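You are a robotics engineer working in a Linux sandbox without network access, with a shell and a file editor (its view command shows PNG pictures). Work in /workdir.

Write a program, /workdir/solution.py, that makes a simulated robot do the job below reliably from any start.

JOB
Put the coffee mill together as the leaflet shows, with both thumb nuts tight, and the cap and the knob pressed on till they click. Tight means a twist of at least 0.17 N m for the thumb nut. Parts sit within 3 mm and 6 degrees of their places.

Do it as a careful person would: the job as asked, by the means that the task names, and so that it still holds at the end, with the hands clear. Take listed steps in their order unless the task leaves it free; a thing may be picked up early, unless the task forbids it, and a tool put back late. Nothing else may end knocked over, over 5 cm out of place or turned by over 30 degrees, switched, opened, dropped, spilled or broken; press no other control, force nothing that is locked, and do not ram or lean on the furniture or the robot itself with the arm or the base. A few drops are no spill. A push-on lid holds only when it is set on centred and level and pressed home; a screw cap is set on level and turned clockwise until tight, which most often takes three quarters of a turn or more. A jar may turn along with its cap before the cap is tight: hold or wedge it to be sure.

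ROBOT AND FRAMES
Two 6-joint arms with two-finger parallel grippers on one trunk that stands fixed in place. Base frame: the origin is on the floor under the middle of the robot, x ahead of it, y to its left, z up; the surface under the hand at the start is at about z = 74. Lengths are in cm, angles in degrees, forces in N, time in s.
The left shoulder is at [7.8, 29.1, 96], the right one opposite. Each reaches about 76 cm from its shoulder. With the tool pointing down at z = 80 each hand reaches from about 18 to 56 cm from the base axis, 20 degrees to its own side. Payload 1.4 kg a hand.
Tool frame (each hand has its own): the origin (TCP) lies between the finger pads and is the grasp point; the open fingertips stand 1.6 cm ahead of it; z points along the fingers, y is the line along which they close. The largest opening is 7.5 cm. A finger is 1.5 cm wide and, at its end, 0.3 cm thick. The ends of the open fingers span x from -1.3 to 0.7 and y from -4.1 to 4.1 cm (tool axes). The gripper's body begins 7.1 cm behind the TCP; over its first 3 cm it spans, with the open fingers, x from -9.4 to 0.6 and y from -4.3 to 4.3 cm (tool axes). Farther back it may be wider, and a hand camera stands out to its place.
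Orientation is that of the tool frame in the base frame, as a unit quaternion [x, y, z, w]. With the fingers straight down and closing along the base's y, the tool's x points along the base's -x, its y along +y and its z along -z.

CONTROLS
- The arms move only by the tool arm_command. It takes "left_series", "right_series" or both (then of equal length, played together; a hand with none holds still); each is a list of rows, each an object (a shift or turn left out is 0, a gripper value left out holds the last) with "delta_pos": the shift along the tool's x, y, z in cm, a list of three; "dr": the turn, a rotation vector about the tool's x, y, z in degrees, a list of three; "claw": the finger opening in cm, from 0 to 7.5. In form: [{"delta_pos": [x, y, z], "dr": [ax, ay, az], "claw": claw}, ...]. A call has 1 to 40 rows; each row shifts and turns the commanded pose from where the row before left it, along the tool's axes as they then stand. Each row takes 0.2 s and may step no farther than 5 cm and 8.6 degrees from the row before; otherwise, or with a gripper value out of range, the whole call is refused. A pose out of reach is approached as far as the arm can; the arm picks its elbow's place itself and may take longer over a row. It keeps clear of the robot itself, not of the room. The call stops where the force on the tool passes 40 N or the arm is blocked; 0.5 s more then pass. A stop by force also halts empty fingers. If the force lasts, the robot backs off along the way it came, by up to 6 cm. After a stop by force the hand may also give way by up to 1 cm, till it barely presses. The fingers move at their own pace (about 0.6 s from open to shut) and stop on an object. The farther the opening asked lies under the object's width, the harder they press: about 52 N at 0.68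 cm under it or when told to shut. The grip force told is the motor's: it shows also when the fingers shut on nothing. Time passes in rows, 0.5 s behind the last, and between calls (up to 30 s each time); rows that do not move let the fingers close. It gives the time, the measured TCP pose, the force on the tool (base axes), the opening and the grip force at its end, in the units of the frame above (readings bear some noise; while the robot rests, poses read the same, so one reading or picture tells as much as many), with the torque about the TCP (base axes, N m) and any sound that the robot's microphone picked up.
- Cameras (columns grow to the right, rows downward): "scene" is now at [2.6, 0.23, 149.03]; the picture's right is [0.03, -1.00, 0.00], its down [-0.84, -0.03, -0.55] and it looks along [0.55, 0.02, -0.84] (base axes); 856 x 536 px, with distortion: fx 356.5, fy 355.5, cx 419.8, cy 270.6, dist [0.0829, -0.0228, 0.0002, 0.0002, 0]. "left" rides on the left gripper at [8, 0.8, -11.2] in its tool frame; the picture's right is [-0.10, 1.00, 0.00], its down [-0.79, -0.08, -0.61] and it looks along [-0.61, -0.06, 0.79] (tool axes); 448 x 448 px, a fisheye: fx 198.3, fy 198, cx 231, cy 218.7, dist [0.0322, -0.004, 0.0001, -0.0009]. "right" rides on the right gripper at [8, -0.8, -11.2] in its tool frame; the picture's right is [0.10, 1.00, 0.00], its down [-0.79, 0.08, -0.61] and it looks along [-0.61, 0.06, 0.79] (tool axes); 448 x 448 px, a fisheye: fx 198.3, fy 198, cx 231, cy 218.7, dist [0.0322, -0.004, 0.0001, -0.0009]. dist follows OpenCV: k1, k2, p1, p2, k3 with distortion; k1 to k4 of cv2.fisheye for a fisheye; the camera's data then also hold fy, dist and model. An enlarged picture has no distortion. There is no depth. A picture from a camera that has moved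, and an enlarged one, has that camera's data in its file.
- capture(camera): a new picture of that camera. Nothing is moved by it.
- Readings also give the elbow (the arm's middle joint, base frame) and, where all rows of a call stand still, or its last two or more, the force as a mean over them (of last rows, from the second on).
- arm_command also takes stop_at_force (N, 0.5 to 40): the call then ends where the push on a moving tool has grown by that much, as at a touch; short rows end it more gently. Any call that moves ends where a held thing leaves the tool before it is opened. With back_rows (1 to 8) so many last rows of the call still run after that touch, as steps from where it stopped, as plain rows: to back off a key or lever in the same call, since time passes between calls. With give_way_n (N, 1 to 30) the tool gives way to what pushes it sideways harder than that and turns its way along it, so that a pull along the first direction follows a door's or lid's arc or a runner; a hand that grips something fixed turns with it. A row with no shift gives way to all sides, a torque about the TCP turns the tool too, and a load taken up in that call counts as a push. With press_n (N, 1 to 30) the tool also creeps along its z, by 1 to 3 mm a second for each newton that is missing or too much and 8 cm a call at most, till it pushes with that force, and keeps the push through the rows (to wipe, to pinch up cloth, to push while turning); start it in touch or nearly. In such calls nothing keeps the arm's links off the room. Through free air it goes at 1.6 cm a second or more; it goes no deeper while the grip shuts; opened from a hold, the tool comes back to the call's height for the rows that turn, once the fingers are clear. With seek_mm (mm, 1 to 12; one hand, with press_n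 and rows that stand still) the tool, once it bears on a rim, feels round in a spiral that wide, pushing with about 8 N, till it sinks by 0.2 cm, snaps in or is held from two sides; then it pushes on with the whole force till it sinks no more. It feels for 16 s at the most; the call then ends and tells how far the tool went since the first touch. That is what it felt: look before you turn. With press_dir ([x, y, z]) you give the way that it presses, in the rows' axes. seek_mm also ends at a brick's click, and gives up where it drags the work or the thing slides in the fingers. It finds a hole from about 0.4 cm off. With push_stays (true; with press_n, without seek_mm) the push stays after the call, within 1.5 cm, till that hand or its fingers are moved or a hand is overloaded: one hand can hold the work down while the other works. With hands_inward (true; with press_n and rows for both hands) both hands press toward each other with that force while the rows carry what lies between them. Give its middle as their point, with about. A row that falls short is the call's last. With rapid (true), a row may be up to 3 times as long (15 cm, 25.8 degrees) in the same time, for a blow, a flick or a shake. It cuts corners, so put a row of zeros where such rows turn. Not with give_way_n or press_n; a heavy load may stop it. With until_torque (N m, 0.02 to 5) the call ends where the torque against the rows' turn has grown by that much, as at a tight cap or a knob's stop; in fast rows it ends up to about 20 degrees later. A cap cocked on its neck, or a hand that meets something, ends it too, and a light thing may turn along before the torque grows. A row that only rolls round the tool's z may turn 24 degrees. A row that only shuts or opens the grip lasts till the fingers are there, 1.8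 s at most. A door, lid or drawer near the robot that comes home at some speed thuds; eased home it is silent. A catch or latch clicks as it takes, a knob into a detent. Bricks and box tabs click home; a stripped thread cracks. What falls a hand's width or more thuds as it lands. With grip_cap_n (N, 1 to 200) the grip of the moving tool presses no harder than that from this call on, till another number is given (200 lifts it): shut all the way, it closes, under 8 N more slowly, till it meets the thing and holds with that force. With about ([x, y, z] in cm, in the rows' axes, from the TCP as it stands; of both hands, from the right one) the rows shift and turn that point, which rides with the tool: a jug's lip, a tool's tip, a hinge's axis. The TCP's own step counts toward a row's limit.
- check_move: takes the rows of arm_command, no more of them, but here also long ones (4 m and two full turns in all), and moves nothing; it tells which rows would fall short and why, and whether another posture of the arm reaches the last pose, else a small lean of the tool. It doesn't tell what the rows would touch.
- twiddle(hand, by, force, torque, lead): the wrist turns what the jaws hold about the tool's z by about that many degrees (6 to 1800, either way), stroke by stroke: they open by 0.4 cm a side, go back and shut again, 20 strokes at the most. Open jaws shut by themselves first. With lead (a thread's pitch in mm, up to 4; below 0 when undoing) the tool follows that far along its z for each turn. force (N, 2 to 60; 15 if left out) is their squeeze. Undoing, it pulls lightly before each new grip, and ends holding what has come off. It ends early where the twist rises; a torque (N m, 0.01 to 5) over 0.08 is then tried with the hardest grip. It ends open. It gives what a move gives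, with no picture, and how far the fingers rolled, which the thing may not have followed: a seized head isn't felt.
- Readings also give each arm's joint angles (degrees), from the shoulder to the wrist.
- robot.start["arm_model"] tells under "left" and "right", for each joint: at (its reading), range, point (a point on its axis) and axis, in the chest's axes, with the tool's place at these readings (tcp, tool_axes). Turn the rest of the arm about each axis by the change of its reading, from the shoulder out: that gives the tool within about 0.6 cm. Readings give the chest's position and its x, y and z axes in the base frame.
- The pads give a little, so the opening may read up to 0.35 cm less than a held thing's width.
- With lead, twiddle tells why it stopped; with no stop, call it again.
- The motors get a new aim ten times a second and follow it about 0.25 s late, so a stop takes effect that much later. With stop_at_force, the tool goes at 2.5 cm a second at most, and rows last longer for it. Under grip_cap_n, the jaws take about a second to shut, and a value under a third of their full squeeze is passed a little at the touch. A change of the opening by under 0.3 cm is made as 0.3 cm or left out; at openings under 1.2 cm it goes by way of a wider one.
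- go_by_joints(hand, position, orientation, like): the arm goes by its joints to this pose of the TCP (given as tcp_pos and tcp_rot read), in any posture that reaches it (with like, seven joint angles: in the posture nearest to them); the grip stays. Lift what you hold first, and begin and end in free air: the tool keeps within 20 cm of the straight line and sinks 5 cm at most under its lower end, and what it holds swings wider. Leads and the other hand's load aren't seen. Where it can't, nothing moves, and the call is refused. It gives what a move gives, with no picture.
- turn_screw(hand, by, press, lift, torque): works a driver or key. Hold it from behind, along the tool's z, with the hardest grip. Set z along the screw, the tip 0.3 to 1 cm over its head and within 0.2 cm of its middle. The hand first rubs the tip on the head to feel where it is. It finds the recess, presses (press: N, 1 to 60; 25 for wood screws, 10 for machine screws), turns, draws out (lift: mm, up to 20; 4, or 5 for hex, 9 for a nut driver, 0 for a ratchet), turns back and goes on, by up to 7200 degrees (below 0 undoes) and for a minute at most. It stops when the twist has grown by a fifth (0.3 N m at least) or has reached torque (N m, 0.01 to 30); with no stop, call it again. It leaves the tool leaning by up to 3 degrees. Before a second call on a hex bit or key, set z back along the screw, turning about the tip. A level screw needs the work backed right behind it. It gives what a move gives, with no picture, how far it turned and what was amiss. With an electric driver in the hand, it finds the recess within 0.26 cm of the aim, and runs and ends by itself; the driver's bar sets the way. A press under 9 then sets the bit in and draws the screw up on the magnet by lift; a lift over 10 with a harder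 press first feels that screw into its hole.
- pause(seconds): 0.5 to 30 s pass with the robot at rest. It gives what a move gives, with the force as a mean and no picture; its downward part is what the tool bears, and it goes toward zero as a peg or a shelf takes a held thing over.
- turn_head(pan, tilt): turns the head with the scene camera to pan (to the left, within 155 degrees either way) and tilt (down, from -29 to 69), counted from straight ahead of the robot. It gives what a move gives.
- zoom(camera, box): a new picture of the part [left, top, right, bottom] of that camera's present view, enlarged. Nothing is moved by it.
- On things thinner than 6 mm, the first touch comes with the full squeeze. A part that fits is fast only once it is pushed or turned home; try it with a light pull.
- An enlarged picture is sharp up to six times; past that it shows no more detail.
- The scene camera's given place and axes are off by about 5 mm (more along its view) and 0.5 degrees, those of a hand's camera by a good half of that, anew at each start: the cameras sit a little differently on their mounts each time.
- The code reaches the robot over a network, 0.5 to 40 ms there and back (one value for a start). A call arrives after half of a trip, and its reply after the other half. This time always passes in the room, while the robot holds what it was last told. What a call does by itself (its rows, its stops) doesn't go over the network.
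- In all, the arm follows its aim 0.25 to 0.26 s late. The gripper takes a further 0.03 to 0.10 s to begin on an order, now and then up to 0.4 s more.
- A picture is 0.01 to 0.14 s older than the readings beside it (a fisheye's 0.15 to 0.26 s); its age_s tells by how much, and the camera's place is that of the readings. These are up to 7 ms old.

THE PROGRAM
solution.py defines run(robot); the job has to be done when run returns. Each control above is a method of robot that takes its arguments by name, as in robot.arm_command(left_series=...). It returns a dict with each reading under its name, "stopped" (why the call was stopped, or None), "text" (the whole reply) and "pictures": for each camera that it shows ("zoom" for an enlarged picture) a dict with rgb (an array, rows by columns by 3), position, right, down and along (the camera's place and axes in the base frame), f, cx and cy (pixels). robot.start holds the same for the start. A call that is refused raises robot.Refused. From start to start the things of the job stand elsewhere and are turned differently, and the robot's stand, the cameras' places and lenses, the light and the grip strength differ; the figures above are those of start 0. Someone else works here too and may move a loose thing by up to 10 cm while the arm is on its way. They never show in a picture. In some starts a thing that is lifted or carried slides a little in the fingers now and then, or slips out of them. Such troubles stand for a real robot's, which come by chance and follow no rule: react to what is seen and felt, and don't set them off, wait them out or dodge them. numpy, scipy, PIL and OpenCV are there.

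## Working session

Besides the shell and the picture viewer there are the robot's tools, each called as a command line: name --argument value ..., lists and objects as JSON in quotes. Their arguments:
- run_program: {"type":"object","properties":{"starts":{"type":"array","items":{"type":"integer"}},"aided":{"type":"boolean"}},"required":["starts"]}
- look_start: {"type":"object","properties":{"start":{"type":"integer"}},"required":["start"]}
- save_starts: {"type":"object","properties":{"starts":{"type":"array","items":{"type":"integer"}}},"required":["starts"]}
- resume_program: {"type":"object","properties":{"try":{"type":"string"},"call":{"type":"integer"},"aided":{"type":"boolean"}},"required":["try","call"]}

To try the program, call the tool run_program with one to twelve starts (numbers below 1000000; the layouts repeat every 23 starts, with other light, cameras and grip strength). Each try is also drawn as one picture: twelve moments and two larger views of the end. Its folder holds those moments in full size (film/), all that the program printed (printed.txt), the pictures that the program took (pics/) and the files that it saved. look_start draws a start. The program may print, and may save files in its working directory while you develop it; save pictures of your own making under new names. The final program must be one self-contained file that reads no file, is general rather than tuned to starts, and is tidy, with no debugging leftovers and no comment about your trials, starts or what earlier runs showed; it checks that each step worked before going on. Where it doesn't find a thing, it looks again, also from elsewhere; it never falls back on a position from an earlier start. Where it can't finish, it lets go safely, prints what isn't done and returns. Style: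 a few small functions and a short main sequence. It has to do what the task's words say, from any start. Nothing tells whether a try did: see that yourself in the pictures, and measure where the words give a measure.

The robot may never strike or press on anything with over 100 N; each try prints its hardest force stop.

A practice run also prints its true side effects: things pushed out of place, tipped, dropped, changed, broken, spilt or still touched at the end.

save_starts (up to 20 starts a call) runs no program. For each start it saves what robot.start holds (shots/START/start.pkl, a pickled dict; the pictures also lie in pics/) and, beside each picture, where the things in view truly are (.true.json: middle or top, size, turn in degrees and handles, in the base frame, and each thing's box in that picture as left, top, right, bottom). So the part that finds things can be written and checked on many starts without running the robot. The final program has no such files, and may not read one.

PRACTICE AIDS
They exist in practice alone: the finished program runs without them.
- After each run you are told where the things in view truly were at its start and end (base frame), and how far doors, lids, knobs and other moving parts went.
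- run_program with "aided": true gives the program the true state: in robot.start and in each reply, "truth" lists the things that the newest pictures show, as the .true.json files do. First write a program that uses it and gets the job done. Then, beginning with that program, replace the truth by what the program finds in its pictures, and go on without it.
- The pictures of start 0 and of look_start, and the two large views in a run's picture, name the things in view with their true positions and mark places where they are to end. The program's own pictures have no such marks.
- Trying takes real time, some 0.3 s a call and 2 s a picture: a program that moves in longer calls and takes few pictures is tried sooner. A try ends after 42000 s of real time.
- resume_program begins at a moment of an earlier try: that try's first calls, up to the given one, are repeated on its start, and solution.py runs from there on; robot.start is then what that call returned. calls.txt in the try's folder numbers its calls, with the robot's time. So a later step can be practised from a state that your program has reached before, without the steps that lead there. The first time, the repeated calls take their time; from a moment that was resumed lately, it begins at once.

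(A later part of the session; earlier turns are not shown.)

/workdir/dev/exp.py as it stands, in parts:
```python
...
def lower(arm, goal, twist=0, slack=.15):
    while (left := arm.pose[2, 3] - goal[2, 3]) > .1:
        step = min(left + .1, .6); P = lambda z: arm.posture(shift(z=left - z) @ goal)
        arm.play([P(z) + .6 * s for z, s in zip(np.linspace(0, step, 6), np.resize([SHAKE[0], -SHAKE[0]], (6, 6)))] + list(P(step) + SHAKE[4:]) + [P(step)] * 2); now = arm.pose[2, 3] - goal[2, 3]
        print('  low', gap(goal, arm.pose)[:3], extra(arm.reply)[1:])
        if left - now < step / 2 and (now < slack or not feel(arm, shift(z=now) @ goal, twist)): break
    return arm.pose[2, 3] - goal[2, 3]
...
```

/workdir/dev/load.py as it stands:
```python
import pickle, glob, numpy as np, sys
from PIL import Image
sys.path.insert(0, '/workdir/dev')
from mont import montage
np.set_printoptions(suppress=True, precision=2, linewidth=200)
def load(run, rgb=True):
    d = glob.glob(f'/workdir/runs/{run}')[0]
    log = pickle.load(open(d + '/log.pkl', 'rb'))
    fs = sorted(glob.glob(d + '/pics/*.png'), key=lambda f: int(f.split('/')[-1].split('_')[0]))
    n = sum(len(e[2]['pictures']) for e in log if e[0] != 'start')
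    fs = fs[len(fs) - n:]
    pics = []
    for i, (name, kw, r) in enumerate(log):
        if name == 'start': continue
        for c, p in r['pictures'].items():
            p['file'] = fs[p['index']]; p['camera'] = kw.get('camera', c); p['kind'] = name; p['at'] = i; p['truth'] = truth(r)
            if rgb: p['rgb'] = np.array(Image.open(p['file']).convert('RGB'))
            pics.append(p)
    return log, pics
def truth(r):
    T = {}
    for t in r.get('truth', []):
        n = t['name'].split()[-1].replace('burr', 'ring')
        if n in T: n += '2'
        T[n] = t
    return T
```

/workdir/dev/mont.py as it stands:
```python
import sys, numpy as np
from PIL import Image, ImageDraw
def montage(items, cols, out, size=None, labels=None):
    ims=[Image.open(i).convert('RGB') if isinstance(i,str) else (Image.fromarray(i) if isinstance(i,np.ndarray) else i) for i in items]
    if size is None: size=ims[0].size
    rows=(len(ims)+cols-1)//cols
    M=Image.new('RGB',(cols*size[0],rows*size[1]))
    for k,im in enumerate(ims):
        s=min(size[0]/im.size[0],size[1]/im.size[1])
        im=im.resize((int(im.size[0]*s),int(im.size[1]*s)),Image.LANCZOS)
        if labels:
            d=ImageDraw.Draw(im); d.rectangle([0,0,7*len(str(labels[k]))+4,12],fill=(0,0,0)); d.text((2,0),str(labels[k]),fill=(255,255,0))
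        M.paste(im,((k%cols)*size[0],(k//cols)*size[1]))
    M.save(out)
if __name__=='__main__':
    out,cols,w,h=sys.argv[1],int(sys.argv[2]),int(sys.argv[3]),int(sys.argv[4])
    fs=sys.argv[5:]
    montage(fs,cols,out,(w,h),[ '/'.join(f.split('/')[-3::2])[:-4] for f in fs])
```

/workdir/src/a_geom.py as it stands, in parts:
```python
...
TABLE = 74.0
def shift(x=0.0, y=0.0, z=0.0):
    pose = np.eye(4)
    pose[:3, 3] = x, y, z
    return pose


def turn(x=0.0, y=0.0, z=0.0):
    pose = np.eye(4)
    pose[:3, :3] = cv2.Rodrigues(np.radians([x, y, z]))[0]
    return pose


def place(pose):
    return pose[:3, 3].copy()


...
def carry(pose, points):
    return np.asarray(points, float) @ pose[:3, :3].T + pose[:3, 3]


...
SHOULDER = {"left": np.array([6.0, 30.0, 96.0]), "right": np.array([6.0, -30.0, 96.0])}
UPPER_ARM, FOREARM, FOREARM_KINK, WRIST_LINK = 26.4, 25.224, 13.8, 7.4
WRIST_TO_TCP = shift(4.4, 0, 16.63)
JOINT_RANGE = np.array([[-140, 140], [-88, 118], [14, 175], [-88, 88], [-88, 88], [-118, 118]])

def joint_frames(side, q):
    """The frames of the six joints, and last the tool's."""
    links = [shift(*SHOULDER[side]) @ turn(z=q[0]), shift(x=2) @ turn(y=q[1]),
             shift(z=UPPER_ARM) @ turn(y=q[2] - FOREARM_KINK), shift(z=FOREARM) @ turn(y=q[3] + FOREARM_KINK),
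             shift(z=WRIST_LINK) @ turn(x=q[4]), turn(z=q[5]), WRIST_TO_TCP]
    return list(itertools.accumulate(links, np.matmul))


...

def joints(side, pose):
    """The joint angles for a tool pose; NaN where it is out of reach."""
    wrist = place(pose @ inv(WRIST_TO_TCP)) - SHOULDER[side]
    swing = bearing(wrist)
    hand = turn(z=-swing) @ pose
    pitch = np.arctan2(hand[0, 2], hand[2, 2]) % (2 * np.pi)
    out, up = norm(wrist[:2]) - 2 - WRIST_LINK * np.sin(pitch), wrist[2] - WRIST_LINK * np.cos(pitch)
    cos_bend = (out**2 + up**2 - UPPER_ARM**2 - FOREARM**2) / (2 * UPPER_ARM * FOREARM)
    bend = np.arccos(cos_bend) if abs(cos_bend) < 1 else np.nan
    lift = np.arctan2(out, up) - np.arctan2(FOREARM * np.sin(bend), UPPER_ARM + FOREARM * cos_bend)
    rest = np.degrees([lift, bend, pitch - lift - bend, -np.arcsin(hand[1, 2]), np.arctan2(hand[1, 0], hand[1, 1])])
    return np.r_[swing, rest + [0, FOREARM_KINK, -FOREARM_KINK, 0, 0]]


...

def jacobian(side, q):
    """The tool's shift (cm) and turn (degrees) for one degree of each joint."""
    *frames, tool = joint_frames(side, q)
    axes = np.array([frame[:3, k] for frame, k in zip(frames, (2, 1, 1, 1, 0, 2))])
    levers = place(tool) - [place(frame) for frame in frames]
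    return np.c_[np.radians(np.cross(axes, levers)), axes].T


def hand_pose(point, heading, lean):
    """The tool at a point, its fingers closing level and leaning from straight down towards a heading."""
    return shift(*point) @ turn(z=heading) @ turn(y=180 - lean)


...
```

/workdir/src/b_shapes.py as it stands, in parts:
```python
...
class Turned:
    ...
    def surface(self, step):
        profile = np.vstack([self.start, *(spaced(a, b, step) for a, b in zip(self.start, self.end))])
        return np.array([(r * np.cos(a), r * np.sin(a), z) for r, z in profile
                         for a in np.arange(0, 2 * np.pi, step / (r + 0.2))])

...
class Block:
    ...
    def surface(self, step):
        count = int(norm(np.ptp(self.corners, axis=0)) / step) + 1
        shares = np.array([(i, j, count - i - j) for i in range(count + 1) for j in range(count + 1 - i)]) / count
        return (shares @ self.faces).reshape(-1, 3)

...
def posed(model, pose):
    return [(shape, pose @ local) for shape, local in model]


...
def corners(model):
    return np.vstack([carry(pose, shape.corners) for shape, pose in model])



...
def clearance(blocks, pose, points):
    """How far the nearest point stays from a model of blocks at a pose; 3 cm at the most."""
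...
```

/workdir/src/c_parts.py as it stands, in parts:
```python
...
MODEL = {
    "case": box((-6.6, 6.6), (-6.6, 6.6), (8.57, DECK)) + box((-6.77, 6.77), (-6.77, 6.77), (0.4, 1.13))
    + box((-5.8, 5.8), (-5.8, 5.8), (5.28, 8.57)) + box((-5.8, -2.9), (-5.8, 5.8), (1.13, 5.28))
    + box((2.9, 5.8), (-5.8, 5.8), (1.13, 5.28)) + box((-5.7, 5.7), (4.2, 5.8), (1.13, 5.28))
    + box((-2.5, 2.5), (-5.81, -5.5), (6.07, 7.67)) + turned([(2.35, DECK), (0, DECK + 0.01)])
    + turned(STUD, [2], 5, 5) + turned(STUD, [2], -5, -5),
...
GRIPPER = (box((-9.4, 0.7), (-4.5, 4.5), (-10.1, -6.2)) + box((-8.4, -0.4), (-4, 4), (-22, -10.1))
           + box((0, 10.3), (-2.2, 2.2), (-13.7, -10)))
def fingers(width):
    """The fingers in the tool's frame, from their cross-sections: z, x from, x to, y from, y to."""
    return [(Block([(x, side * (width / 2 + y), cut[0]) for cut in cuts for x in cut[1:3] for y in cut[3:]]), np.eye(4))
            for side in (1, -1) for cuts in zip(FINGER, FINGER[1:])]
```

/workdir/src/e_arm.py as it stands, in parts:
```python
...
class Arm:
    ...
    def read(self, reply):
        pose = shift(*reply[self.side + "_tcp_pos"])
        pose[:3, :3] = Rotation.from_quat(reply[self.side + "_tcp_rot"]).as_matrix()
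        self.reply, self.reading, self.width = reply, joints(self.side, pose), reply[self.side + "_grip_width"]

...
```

```bash
cd /workdir/dev && cat > t9.py <<'E'
from pm import *
import re, collections
out=pickle.load(open('../runs/023_start0/probe.pkl','rb'))
rows=[]
for T,t in out:
    if 'every' in t or 'body' in t:
        q=joints('right',T); F=joint_frames('right',q)
        rows.append(np.r_['body' in t,q,place(F[2]),place(F[3]),place(F[4]),carry(T,[9,0,-12])])
R=np.array(rows); R=R[np.argsort(-R[:,1])]
np.set_printoptions(precision=0)
b=R[:,0]>0
print('q1 of hits',R[b,1]); print('q1 of free',R[~b,1][:40])
print(R[b][-14:]); print(R[~b][:10])
E
python t9.py 2>&1 | cut -c1-400
```

```text
q1 of hits [ 94.  82.  78.  77.  77.  77.  76.  75.  75.  74.  74.  73.  73.  73.  73.  73.  72.  72.  71.  69.  69.  69.  68.  68.  66.  65.  64.  61.  61.  60.  60.  58.  57.  57.  54.  53.  52.  51.  51.
  49.  47.  45.  44.  42.  37.  33.  33.  31.  23.  22.  22.  20.   5.   4.   3.   3.  -1. -11. -21. -23.]
q1 of free [98. 86. 84. 83. 83. 82. 80. 78. 76. 75. 75. 75. 75. 74. 73. 73. 73. 72. 72. 71. 71. 71. 71. 71. 71. 71. 70. 70. 70. 70. 70. 70. 70. 70. 70. 70. 70. 69. 69. 69.]
[[   1.   33.   15.  147.   25.  -38. -101.   14.  -25.  121.   24.  -18.  100.   24.  -18.   93.   29.  -24.   81.]
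 [   1.   31.    5.  158.   18.   -5.  -98.   10.  -28.  122.   21.  -21.  101.   21.  -21.   93.   29.  -31.   88.]
 [   1.   23.  -28.  175.    2.   36.   44.   -4.  -34.  119.   13.  -27.  102.   17.  -25.   96.   12.  -22.   83.]
 [   1.   22.   -7.  160.   20.   -9.  -53.    5.  -30.  122.   20.  -24.  103.   21.  -24.   96.   18.  -36.   89.]
 [   1.   22.  -19.  162.   17.  -38.  -59.   -0.  -32.  121.   18.  -25.  105.   20.  -24.   98.   20.  -31.   86.]
 [   1.   20.  -18.  167.    6.   41.   55.    0.  -32.  121.   17.  -26.  103.   20.  -25.   96.   16.  -21.   83.]
 [   1.    5.    3.  171.  -25.  -15.  -24.    9.  -30.  122.   18.  -29.   99.   22.  -29.   92.   14.  -33.   81.]
 [   1.    4.  -13.  154.   38.   -0.   -0.    2.  -30.  122.   22.  -29.  106.   22.  -29.   99.    9.  -30.   94.]
 [   1.    3.   -9.  170.  -14.  -16.  -23.    4.  -30.  122.   17.  -29.  101.   21.  -29.   95.   14.  -33.   83.]
 [   1.    3.   -3.  165.   16.   -3.  -51.    7.  -30.  122.   20.  -29.  101.   20.  -29.   94.   13.  -40.   88.]
 [   1.   -1.  -44.  143.   45.   15.   20.  -10.  -30.  115.   15.  -30.  117.   19.  -30.  111.   12.  -27.   99.]
 [   1.  -11.  -38.  140.   55.    1.    2.   -8.  -27.  117.   17.  -32.  117.   20.  -33.  111.    9.  -30.  101.]
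 [   1.  -21.  -54.  162.   35.   -7.   -9.  -12.  -23.  112.   12.  -32.  110.   16.  -34.  104.    8.  -32.   92.]
 [   1.  -23.   67.  128.   75.  -74.  -90.   30.  -40.  106.   30.  -40.   81.   23.  -37.   81.   10.  -31.   81.]]
[[  0.  98. -16. 173. -67.  56. -90.   7. -35. 121.   5. -20. 101.   3. -13. 101.  16. -20. 101.]
 [  0.  86.  25. 105.  38.  50.  76.   7. -17. 120.   8.   6. 109.   8.   7. 101.   4.   7.  88.]
 [  0.  84. -21. 125.  68.  52.  79.   5. -37. 121.   8. -12. 121.   8. -11. 113.   3. -11. 100.]
 [  0.  83.  -0. 165. -75.  38. -90.   6. -28. 122.   8. -16. 100.   9.  -9. 100.  21. -15. 100.]
 [  0.  83.  42.  96. -48.  42. -90.   8. -11. 116.  11.  10. 102.  12.  18. 102.  24.  10. 102.]
 [  0.  82.  35.  78.  27.  23.  25.   8. -13. 118.  12.  12. 114.  13.  16. 108.   9.  12.  95.]
 [  0.  80.  39.  77.  54.  52.  78.   9. -12. 116.  13.  13. 111.  14.  14. 104.   9.  14.  90.]
 [  0.  78.  33.  88.  59.  -1. -94.   9. -14. 118.  14.   9. 111.  14.   9. 103.  27.   8.  98.]
 [  0.  76.  26. 107.  27.  48.  65.   9. -17. 120.  14.   5. 107.  15.   7. 100.  10.   7.  87.]
 [  0.  75.  29.  91.  48.  19.  55.  10. -16. 119.  16.   8. 112.  16.   9. 105.   6.   6.  96.]]
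```

```bash
cd /workdir/dev && cat >> t9.py <<'E'
print('----'); 
for (T,t) in [o for o in out if 'body' in o[1]][::2]:
    q=joints('right',T); F=joint_frames('right',q)
    print(q,place(F[3]),place(F[4]),carry(T,[9,0,-12]),place(T),re.findall(r'short by [\d.]+',t))
E
python t9.py 2>&1 | sed -n '/----/,$p' | tr -s ' ' | tr -d '.' | cut -c1-200
```

```text
----
[ 51 16 137 29 22 96] [ 22 -10 102] [ 22 -10 95] [15 -3 86] [ 24 -12 78] ['short by 31']
[ 76 23 114 38 42 82] [ 14 2 107] [14 3 99] [ 7 4 87] [22 2 84] ['short by 08']
[ 73 34 106 15 10 21] [ 17 5 103] [18 8 96] [12 1 86] [20 11 80] ['short by 45']
[ 64 17 121 37 -13 -69] [ 19 -3 107] [ 20 -2 100] [ 28 -11 92] [20 -2 82] ['short by 28']
[ 94 92 54 -56 81 -90] [ 3 17 78] [ 2 24 78] [10 12 78] [19 24 78] ['short by 247']
[ 61 68 100 -78 -43 90] [24 3 83] [27 9 83] [13 11 83] [19 24 83] ['short by 99']
[-21 -54 162 35 -7 -9] [ 12 -32 110] [ 16 -34 104] [ 8 -32 92] [ 22 -35 88] ['short by 62']
[ 31 5 158 18 -5 -98] [ 21 -21 101] [ 21 -21 93] [ 29 -31 88] [ 23 -23 76] ['short by 41']
[ 68 7 133 23 18 46] [ 16 -6 107] [ 16 -4 100] [ 7 -8 90] [19 -3 83] ['short by 09']
[ 57 26 117 37 -3 -94] [ 24 -2 104] [24 -2 96] [35 -9 91] [27 -4 80] ['short by 06']
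[ 53 14 130 22 -30 -62] [ 22 -8 106] [24 -6 98] [ 28 -14 87] [21 -2 82] ['short by 09']
[ 69 26 123 -4 -2 -2] [ 17 -1 102] [19 3 96] [16 -5 84] [21 9 80] ['short by 49']
[ 60 57 118 -85 -19 90] [22 -2 87] [26 5 87] [13 11 87] [24 22 87] ['short by 34']
[ 73 38 90 59 18 112] [ 18 9 106] [18 9 99] [ 9 15 90] [19 8 82] ['short by 36']
[78 50 75 56 43 92] [ 15 15 104] [15 15 96] [ 9 16 84] [23 13 81] ['short by 86']
[ 75 48 71 62 -7 -96] [ 18 14 107] [ 18 14 100] [31 12 94] [21 14 83] ['short by 08']
[ 33 15 147 25 -38 -101] [ 24 -18 100] [ 24 -18 93] [ 29 -24 81] [ 19 -13 77] ['short by 41']
[-11 -38 140 55 1 2] [ 17 -32 117] [ 20 -33 111] [ 9 -30 101] [ 22 -33 94] ['short by 23']
[ 60 23 124 1 28 38] [ 22 -3 103] [24 -0 97] [17 -2 84] [31 2 81] ['short by 15']
[ 20 -18 167 6 41 55] [ 17 -26 103] [ 20 -25 96] [ 16 -21 83] [ 26 -31 82] ['short by 41']
[ 58 5 167 -38 -1 -1] [ 13 -18 99] [ 16 -14 94] [ 13 -19 81] [21 -6 79] ['short by 89']
[ 4 -13 154 38 -0 -0] [ 22 -29 106] [ 22 -29 99] [ 9 -30 94] [ 18 -29 82] ['short by 64']
[ 77 37 94 61 40 109] [ 15 9 105] [15 8 98] [ 9 11 86] [22 4 83] ['short by 37']
[ 73 24 116 -10 15 13] [ 16 2 105] [ 18 7 100] [15 3 87] [24 15 86] ['short by 07']
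[ 66 20 141 -17 42 42] [ 16 -7 100] [18 -3 94] [14 -4 80] [29 -1 80] ['short by 64']
[ 82 82 75 -67 73 -90] [12 13 79] [13 20 79] [20 8 79] [30 18 79] ['short by 122']
[ 69 19 165 -48 28 25] [ 11 -16 96] [ 13 -11 91] [ 9 -14 78] [22 -6 77] ['short by 129']
[ 3 -9 170 -14 -16 -23] [ 17 -29 101] [ 21 -29 95] [ 14 -33 83] [ 27 -26 78] ['short by 44']
[ 72 -10 154 2 22 30] [ 11 -14 106] [ 13 -10 99] [ 6 -15 87] [18 -6 84] ['short by 29']
[ 65 66 112 -88 11 -90] [20 -0 83] [23 7 83] [36 3 83] [36 18 83] ['short by 97']
```

View /workdir/runs/022_start0/film.png

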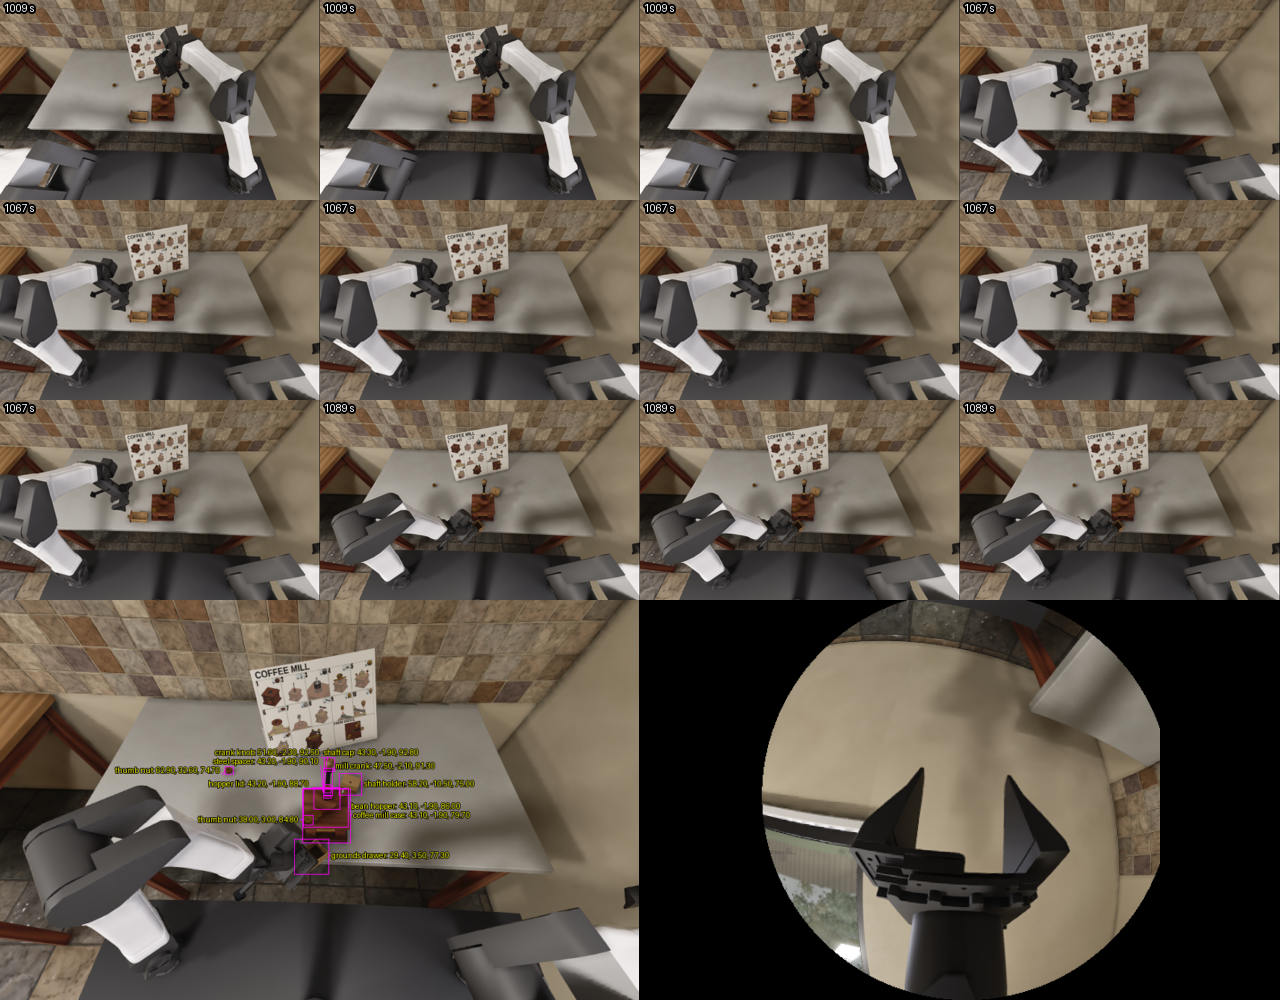

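```bash
cd /workdir/dev && cat > t9.py <<'E'
from pm import *
out=[o for o in pickle.load(open('../runs/023_start0/probe.pkl','rb')) if 'every' in o[1] or 'body' in o[1]]
hit=np.array(['body' in t for T,t in out]); S=surface(fingers(7.5)+GRIPPER,1.)
P=np.array([carry(T,S) for T,t in out])
for Z in (84,86,88,90,92):
    print(Z,[(X,int((hit&~h).sum()),int((~hit&h).sum())) for X in (12,14,15,16,17,18,19,20) for h in [((P[...,0]<X)&(P[...,2]<Z)).any(1)]])
h=((P[...,0]<18)&(P[...,2]<88)).any(1)
np.set_printoptions(precision=0)
for i in np.where(hit&~h)[0]: print(joints('right',out[i][0]),place(out[i][0]),carry(out[i][0],[9,0,-12]),out[i][1][70:100])
E
python t9.py 2>&1 | cut -c1-200
```

```text
84 [(12, 40, 0), (14, 28, 0), (15, 23, 0), (16, 19, 1), (17, 14, 3), (18, 11, 12), (19, 11, 19), (20, 10, 23)]
86 [(12, 32, 2), (14, 19, 3), (15, 14, 3), (16, 10, 5), (17, 6, 14), (18, 5, 27), (19, 5, 35), (20, 5, 40)]
88 [(12, 31, 4), (14, 17, 6), (15, 10, 8), (16, 8, 15), (17, 6, 32), (18, 5, 42), (19, 5, 52), (20, 5, 62)]
90 [(12, 25, 8), (14, 12, 16), (15, 7, 24), (16, 6, 35), (17, 4, 48), (18, 3, 54), (19, 3, 64), (20, 3, 81)]
92 [(12, 22, 15), (14, 12, 31), (15, 7, 38), (16, 5, 55), (17, 3, 65), (18, 2, 71), (19, 2, 88), (20, 2, 109)]
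[-21. -54. 162.  35.  -7.  -9.] [ 22. -35.  88.] [  8. -32.  92.] t's body; short by 6.2 cm and 
[ 44. -45. 148.  73.  42.  85.] [ 18. -29.  92.] [  7. -19.  95.] t's body; short by 0.9 cm and 
[-11. -38. 140.  55.   1.   2.] [ 22. -33.  94.] [  9. -30. 101.] t's body; short by 2.3 cm and 
[ 49. -65. 164.  27.   7.   5.] [ 20. -16.  92.] [  9. -26.  91.] t's body; short by 4.9 cm and 
[ -1. -44. 143.  45.  15.  20.] [ 25. -33.  95.] [ 12. -27.  99.] t's body; short by 0.7 cm and 
```

```bash
cd /workdir
grep -n "hopper" runs/013_start0/printed.txt | cut -c1-120; python dev/mont.py tmp/m.png 3 448 448 $(grep -A4 "see hopper" runs/013_start0/printed.txt | grep -o " v[0-9]*" | head -3 | awk '{printf "runs/013_start0/v%03d.jpg ", substr($1,2)}')
```

```text
30:see hopper v9 0.86 free [ 0.14  0.39 -0.34  0.4   0.18  0.04] fit [-0.14  0.39 -0.08  0.06  0.01  0.04] offs [-0.27 -
31:see hopper v10 0.89 free [ 0.06  0.05 -0.06  0.12 -0.17 -0.08] fit [-0.04  0.04 -0.02  0.02 -0.05 -0.21] offs [-0.25 
55:TRUE hopper [43.2, -2.0, 86.0] [83.7, 88.4] -89.0 {'tilt': 0}
57:TRUE hopper [43.2, -2.0, 86.0] [83.7, 88.3] -89.0 {'tilt': 0}
60:KEPT hopper call 137
```

View /workdir/tmp/m.png

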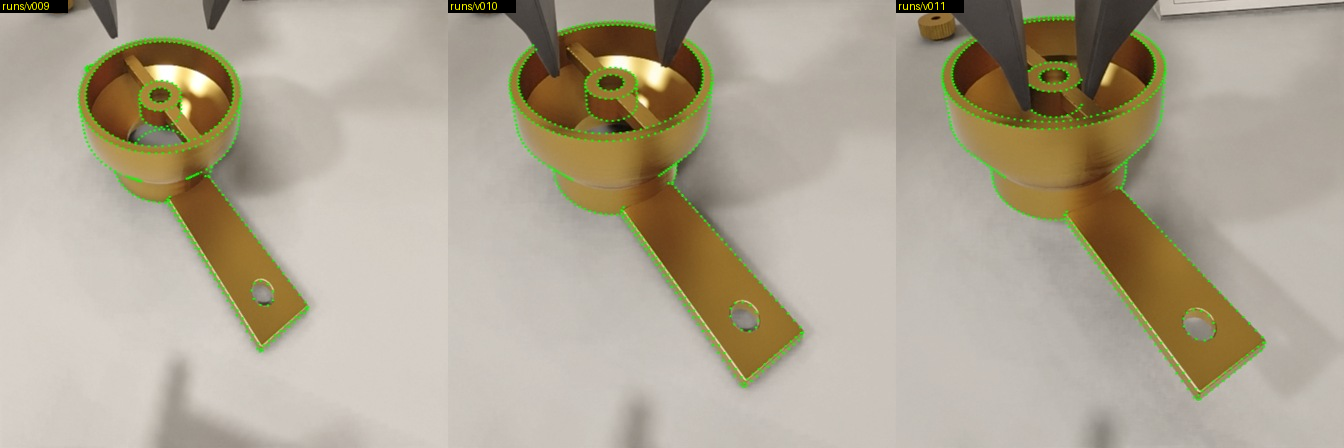

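```bash
cd /workdir && mkdir -p old && cp -r src old/src_v1 && cp dev/exp.py old/
python - <<'E'
s=open('src/a_geom.py').read()
a=s.index('def joints('); b=s.index('def jacobian(')
s=s[:a]+'''def joints(side, poses):
    """The joint angles for one or many tool poses; for one out of reach, the elbow is just past its range."""
    x, y, z = np.moveaxis(poses[..., :3, :] @ inv(WRIST_TO_TCP)[:, 3] - SHOULDER[side], -1, 0)
    swing, (along, across, upward) = np.arctan2(y, x), np.moveaxis(poses[..., :3, :3], (-2, -1), (0, 1))
    ahead, aside = np.cos(swing) * along + np.sin(swing) * across, np.cos(swing) * across - np.sin(swing) * along
    pitch = np.arctan2(ahead[2], upward[2]) % (2 * np.pi)
    out, up = np.hypot(x, y) - 2 - WRIST_LINK * np.sin(pitch), z - WRIST_LINK * np.cos(pitch)
    bend = np.arccos(np.clip((out**2 + up**2 - UPPER_ARM**2 - FOREARM**2) / (2 * UPPER_ARM * FOREARM), -1, 0.97))
    lift = np.arctan2(out, up) - np.arctan2(FOREARM * np.sin(bend), UPPER_ARM + FOREARM * np.cos(bend))
    angles = [swing, lift, bend, pitch - lift - bend, -np.arcsin(aside[2].clip(-1, 1)), np.arctan2(aside[0], aside[1])]
    return np.degrees(np.stack(angles, -1)) + [0, 0, FOREARM_KINK, -FOREARM_KINK, 0, 0]


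'''+s[b:]
s=s.replace("JOINT_RANGE = np.array([[-140, 140], [-88, 118], [14, 175], [-88, 88], [-88, 88], [-118, 118]])",
"LOWEST, HIGHEST = np.array([[-120, -40, 28, -88, -88, -118], [120, 118, 170, 88, 88, 118]])")
s=s.replace('''    """The tool at a point, its fingers closing level and leaning from straight down towards a heading."""
    return shift(*point) @ turn(z=heading) @ turn(y=180 - lean)''','''    """The tool with its fingertips at a point, closing level, and leaning from straight down towards a heading."""
    return shift(*point) @ turn(z=heading) @ turn(y=180 - lean) @ shift(z=-1.6)''')
open('src/a_geom.py','w').write(s)
E
cat > dev/t10.py <<'E'
from pm import *
import time
BODY=np.c_[corners(GRIPPER),np.ones(24)].T
def comfort(side,poses):
    q=joints(side,poses); spare=np.minimum((q-LOWEST)*[1,1,.5,1,1,1],HIGHEST-q).min(-1)
    x,z=poses[...,0,:]@BODY,poses[...,2,:]@BODY
    return np.minimum(spare,5*np.minimum(z-TABLE,np.maximum(x-16,z-86)).min(-1))
mill=MODEL['case']+posed(MODEL['shaft'],shift(z=5.4))+posed(MODEL['hopper'],shift(z=9.7)@turn(z=45))
pts=surface(mill); pts=pts[pts[:,2]>11.6]; hand=fingers(3.3)+GRIPPER
H=np.arange(0,360,15); LE=(0,10,20,30,40)
NUT=np.array([[[hand_pose([s,s,11.5],h,l) for h in H] for l in LE] for s in (5,-5)])
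OK=np.array([[[clearance(hand,shift(z=-.9)@T,pts)>.55 for T in a] for a in b] for b in NUT]); print(OK[0].sum(1)*15)
def run(ok):
    n=0*ok.astype(int); c=np.ones_like(ok)
    for k in range(14): c=c&np.roll(ok,k,-1); n+=c
    return (n.max((-1,-2))-1)*15
def paths(pts,hs,ls): return np.array([[hand_pose(p,h,l) for p in pts] for h in hs for l in ls])
T=dict(centre=paths([[0,0,13],[0,0,24]],H[::2],(10,22,35)),crank=paths([[0,0,17],[0,0,21]],(0,180),(0,10,20,30,40)),
 knob=paths([[8.2,0,19],[8.2,0,22]],H[::2],(10,25,40)),
 pinch=np.array([[hand_pose([8.2,0,18.6],h,90)@turn(z=r)@shift(.4,0,1.3-b) for b in (0,5)] for r in (90,-90) for h in np.sign(r)*np.arange(60,241,15)]),
 drawer=paths([[0,-17,2.7],[0,-8.5,2.7]],(90,),(25,33,40)),push=paths([[0,-12,3],[0,-8,3]],(60,90,120),(38,50)))
def parts(M):
    out={n:np.array([comfort(s,M[:,None,None]@P).min(-1).max(-1) for s in ('left','right')]) for n,P in T.items()}
    st=np.array([run((comfort(s,M[:,None,None,None]@NUT)>7)&OK) for s in ('left','right')]); out['nutA'],out['nutB']=st[...,0]/8,st[...,1]/8
    return out
if __name__=='__main__':
  Y=np.arange(-180,180,15); t=time.time()
  for y in range(12,-46,-6):
    row=''
    for x in range(36,60,3):
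        o=parts(np.array([shift(x,y,74)@turn(z=a) for a in Y])); sc=np.min([v.max(0) for v in o.values()]+[o['centre'][1]],0)
        row+=f' {sc.max():3.0f}@{Y[sc.argmax()]:4d}({(sc>=11).sum():2d})'
    print(f'{y:4d}',row)
  print(time.time()-t)
  np.set_printoptions(precision=0)
  for xy in (42,0),(46,-25):
    print(xy,Y); o=parts(np.array([shift(*xy,74)@turn(z=a) for a in Y]))
    for n,v in o.items(): print(f'{n:7s}',' '.join(f'{a:3.0f}' for a in v.max(0).clip(-9)))
E
cd dev && OMP_NUM_THREADS=1 python t10.py
```

```text
[165 135 180 210 195]
  12   15@ -15( 4)  15@ -30( 5)  10@-165( 0)   1@-165( 0)  -0@-180( 0)  -0@-180( 0)  -0@-180( 0)  -0@-180( 0)
   6   13@ -15( 4)  13@ -15( 4)  13@   0( 3)  11@  15( 1)  10@-135( 0)  -0@-180( 0)  -0@-180( 0)  -0@-180( 0)
   0   13@  30( 3)  12@  30( 3)  11@  15( 2)  13@-135( 2)  13@-135( 3)  13@-135( 1)   5@-150( 0)  -0@-180( 0)
  -6   14@  15( 2)  11@  15( 1)  11@  15( 1)  13@-135( 2)  13@-135( 3)  11@-135( 2)  11@-135( 1)   6@-120( 0)
 -12   15@ -15( 2)  15@ -30( 3)  10@-150( 0)  13@-135( 2)  13@-135( 2)  11@-135( 1)   9@-135( 0)   8@-120( 0)
 -18   15@ -15( 1)  15@ -30( 3)  15@ -15( 5)  15@-150( 2)  11@-135( 2)   9@-120( 0)   8@-120( 0)   8@-120( 0)
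 -24   15@-180( 4)  15@-180( 5)  15@-180( 4)  15@-165( 3)  11@-135( 2)   9@-135( 0)   8@-135( 0)   6@-135( 0)
 -30   15@-180( 2)  13@-180( 3)  13@-165( 2)  13@-150( 2)  13@-150( 2)   8@-135( 0)   6@-150( 0)   6@-135( 0)
 -36   11@-165( 1)  13@-165( 2)  13@-165( 1)  13@-165( 1)   9@-165( 0)   7@-120( 0)   7@-135( 0)   6@-150( 0)
 -42   10@-180( 0)   9@-180( 0)   7@ -30( 0)   9@ -30( 0)   4@ -60( 0)   5@-120( 0)   6@-150( 0)   8@-150( 0)
1.7511792182922363
(42, 0) [-180 -165 -150 -135 -120 -105  -90  -75  -60  -45  -30  -15    0   15   30   45   60   75   90  105  120  135  150  165]
centre   28  28  28  28  28  28  28  28  28  28  28  28  28  28  28  28  28  28  28  28  28  28  28  28
crank    29  33  35  35  34  31  26  31  34  35  35  33  29  33  35  35  34  31  26  31  34  35  35  33
knob     41  40  39  40  41  41  40  37  35  31  29  25  23  25  29  31  35  37  40  41  41  40  39  40
pinch     4   7   8  10  12  13  13  13  14  13  15  18  18  18  15  13  14  13  13  13  12  10   8   7
drawer   37  42  33   6  -9  -9  -9  -9  -9   6  33  42  37  26  11  -3  -9  -9  -9  -9  -9  -3  11  26
push     29  29  29  29  25   2  -9   2  25  29  29  29  29  29  29  18  -0  -3  -9  -3  -0  18  29  29
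nutA     22  21  19  15  13  11   9   6   4   4   4   6   9  11  13  15  19  21  22  21  19  17  19  21
nutB      9  11  13  15  19  21  22  21  19  17  19  21  22  21  19  15  13  11   9   6   4   4   4   6
(46, -25) [-180 -165 -150 -135 -120 -105  -90  -75  -60  -45  -30  -15    0   15   30   45   60   75   90  105  120  135  150  165]
centre   37  36  37  36  37  36  37  36  37  36  37  36  37  36  37  36  37  36  37  36  37  36  37  36
crank    41  41  41  39  34  24   9   9  25  35  39  42  41  41  41  39  34  24   9   9  25  35  39  42
knob     37  37  38  39  37  40  40  40  38  35  34  32  32  32  32  34  35  38  40  40  40  37  39  37
pinch    25  28  25  26  21  10   4   7   9  10  10  10  13  22  26  26  26  25  25  28  26  25  25  22
drawer    9  19  23  26   2  -4  -6  -4   2  26  35  19   5  -8  -9  -9  -9  -9  -9  -9  -0  -0  -0  -0
push     24  29  29  29  22  22   9  19  29  29  29  29  29  23   8  -6  -9  -9  -0  -0  -0  -0   2  13
nutA     17  15  13  11  11  13  15   9   9   9   9   9   9  15  13  11  11  13  15  17  19  22  22  19
nutB      8  15  13  11  11  13  15  17  19  22  22  19  17  15  13  11  11  13  15   8   8   8   8   8
```

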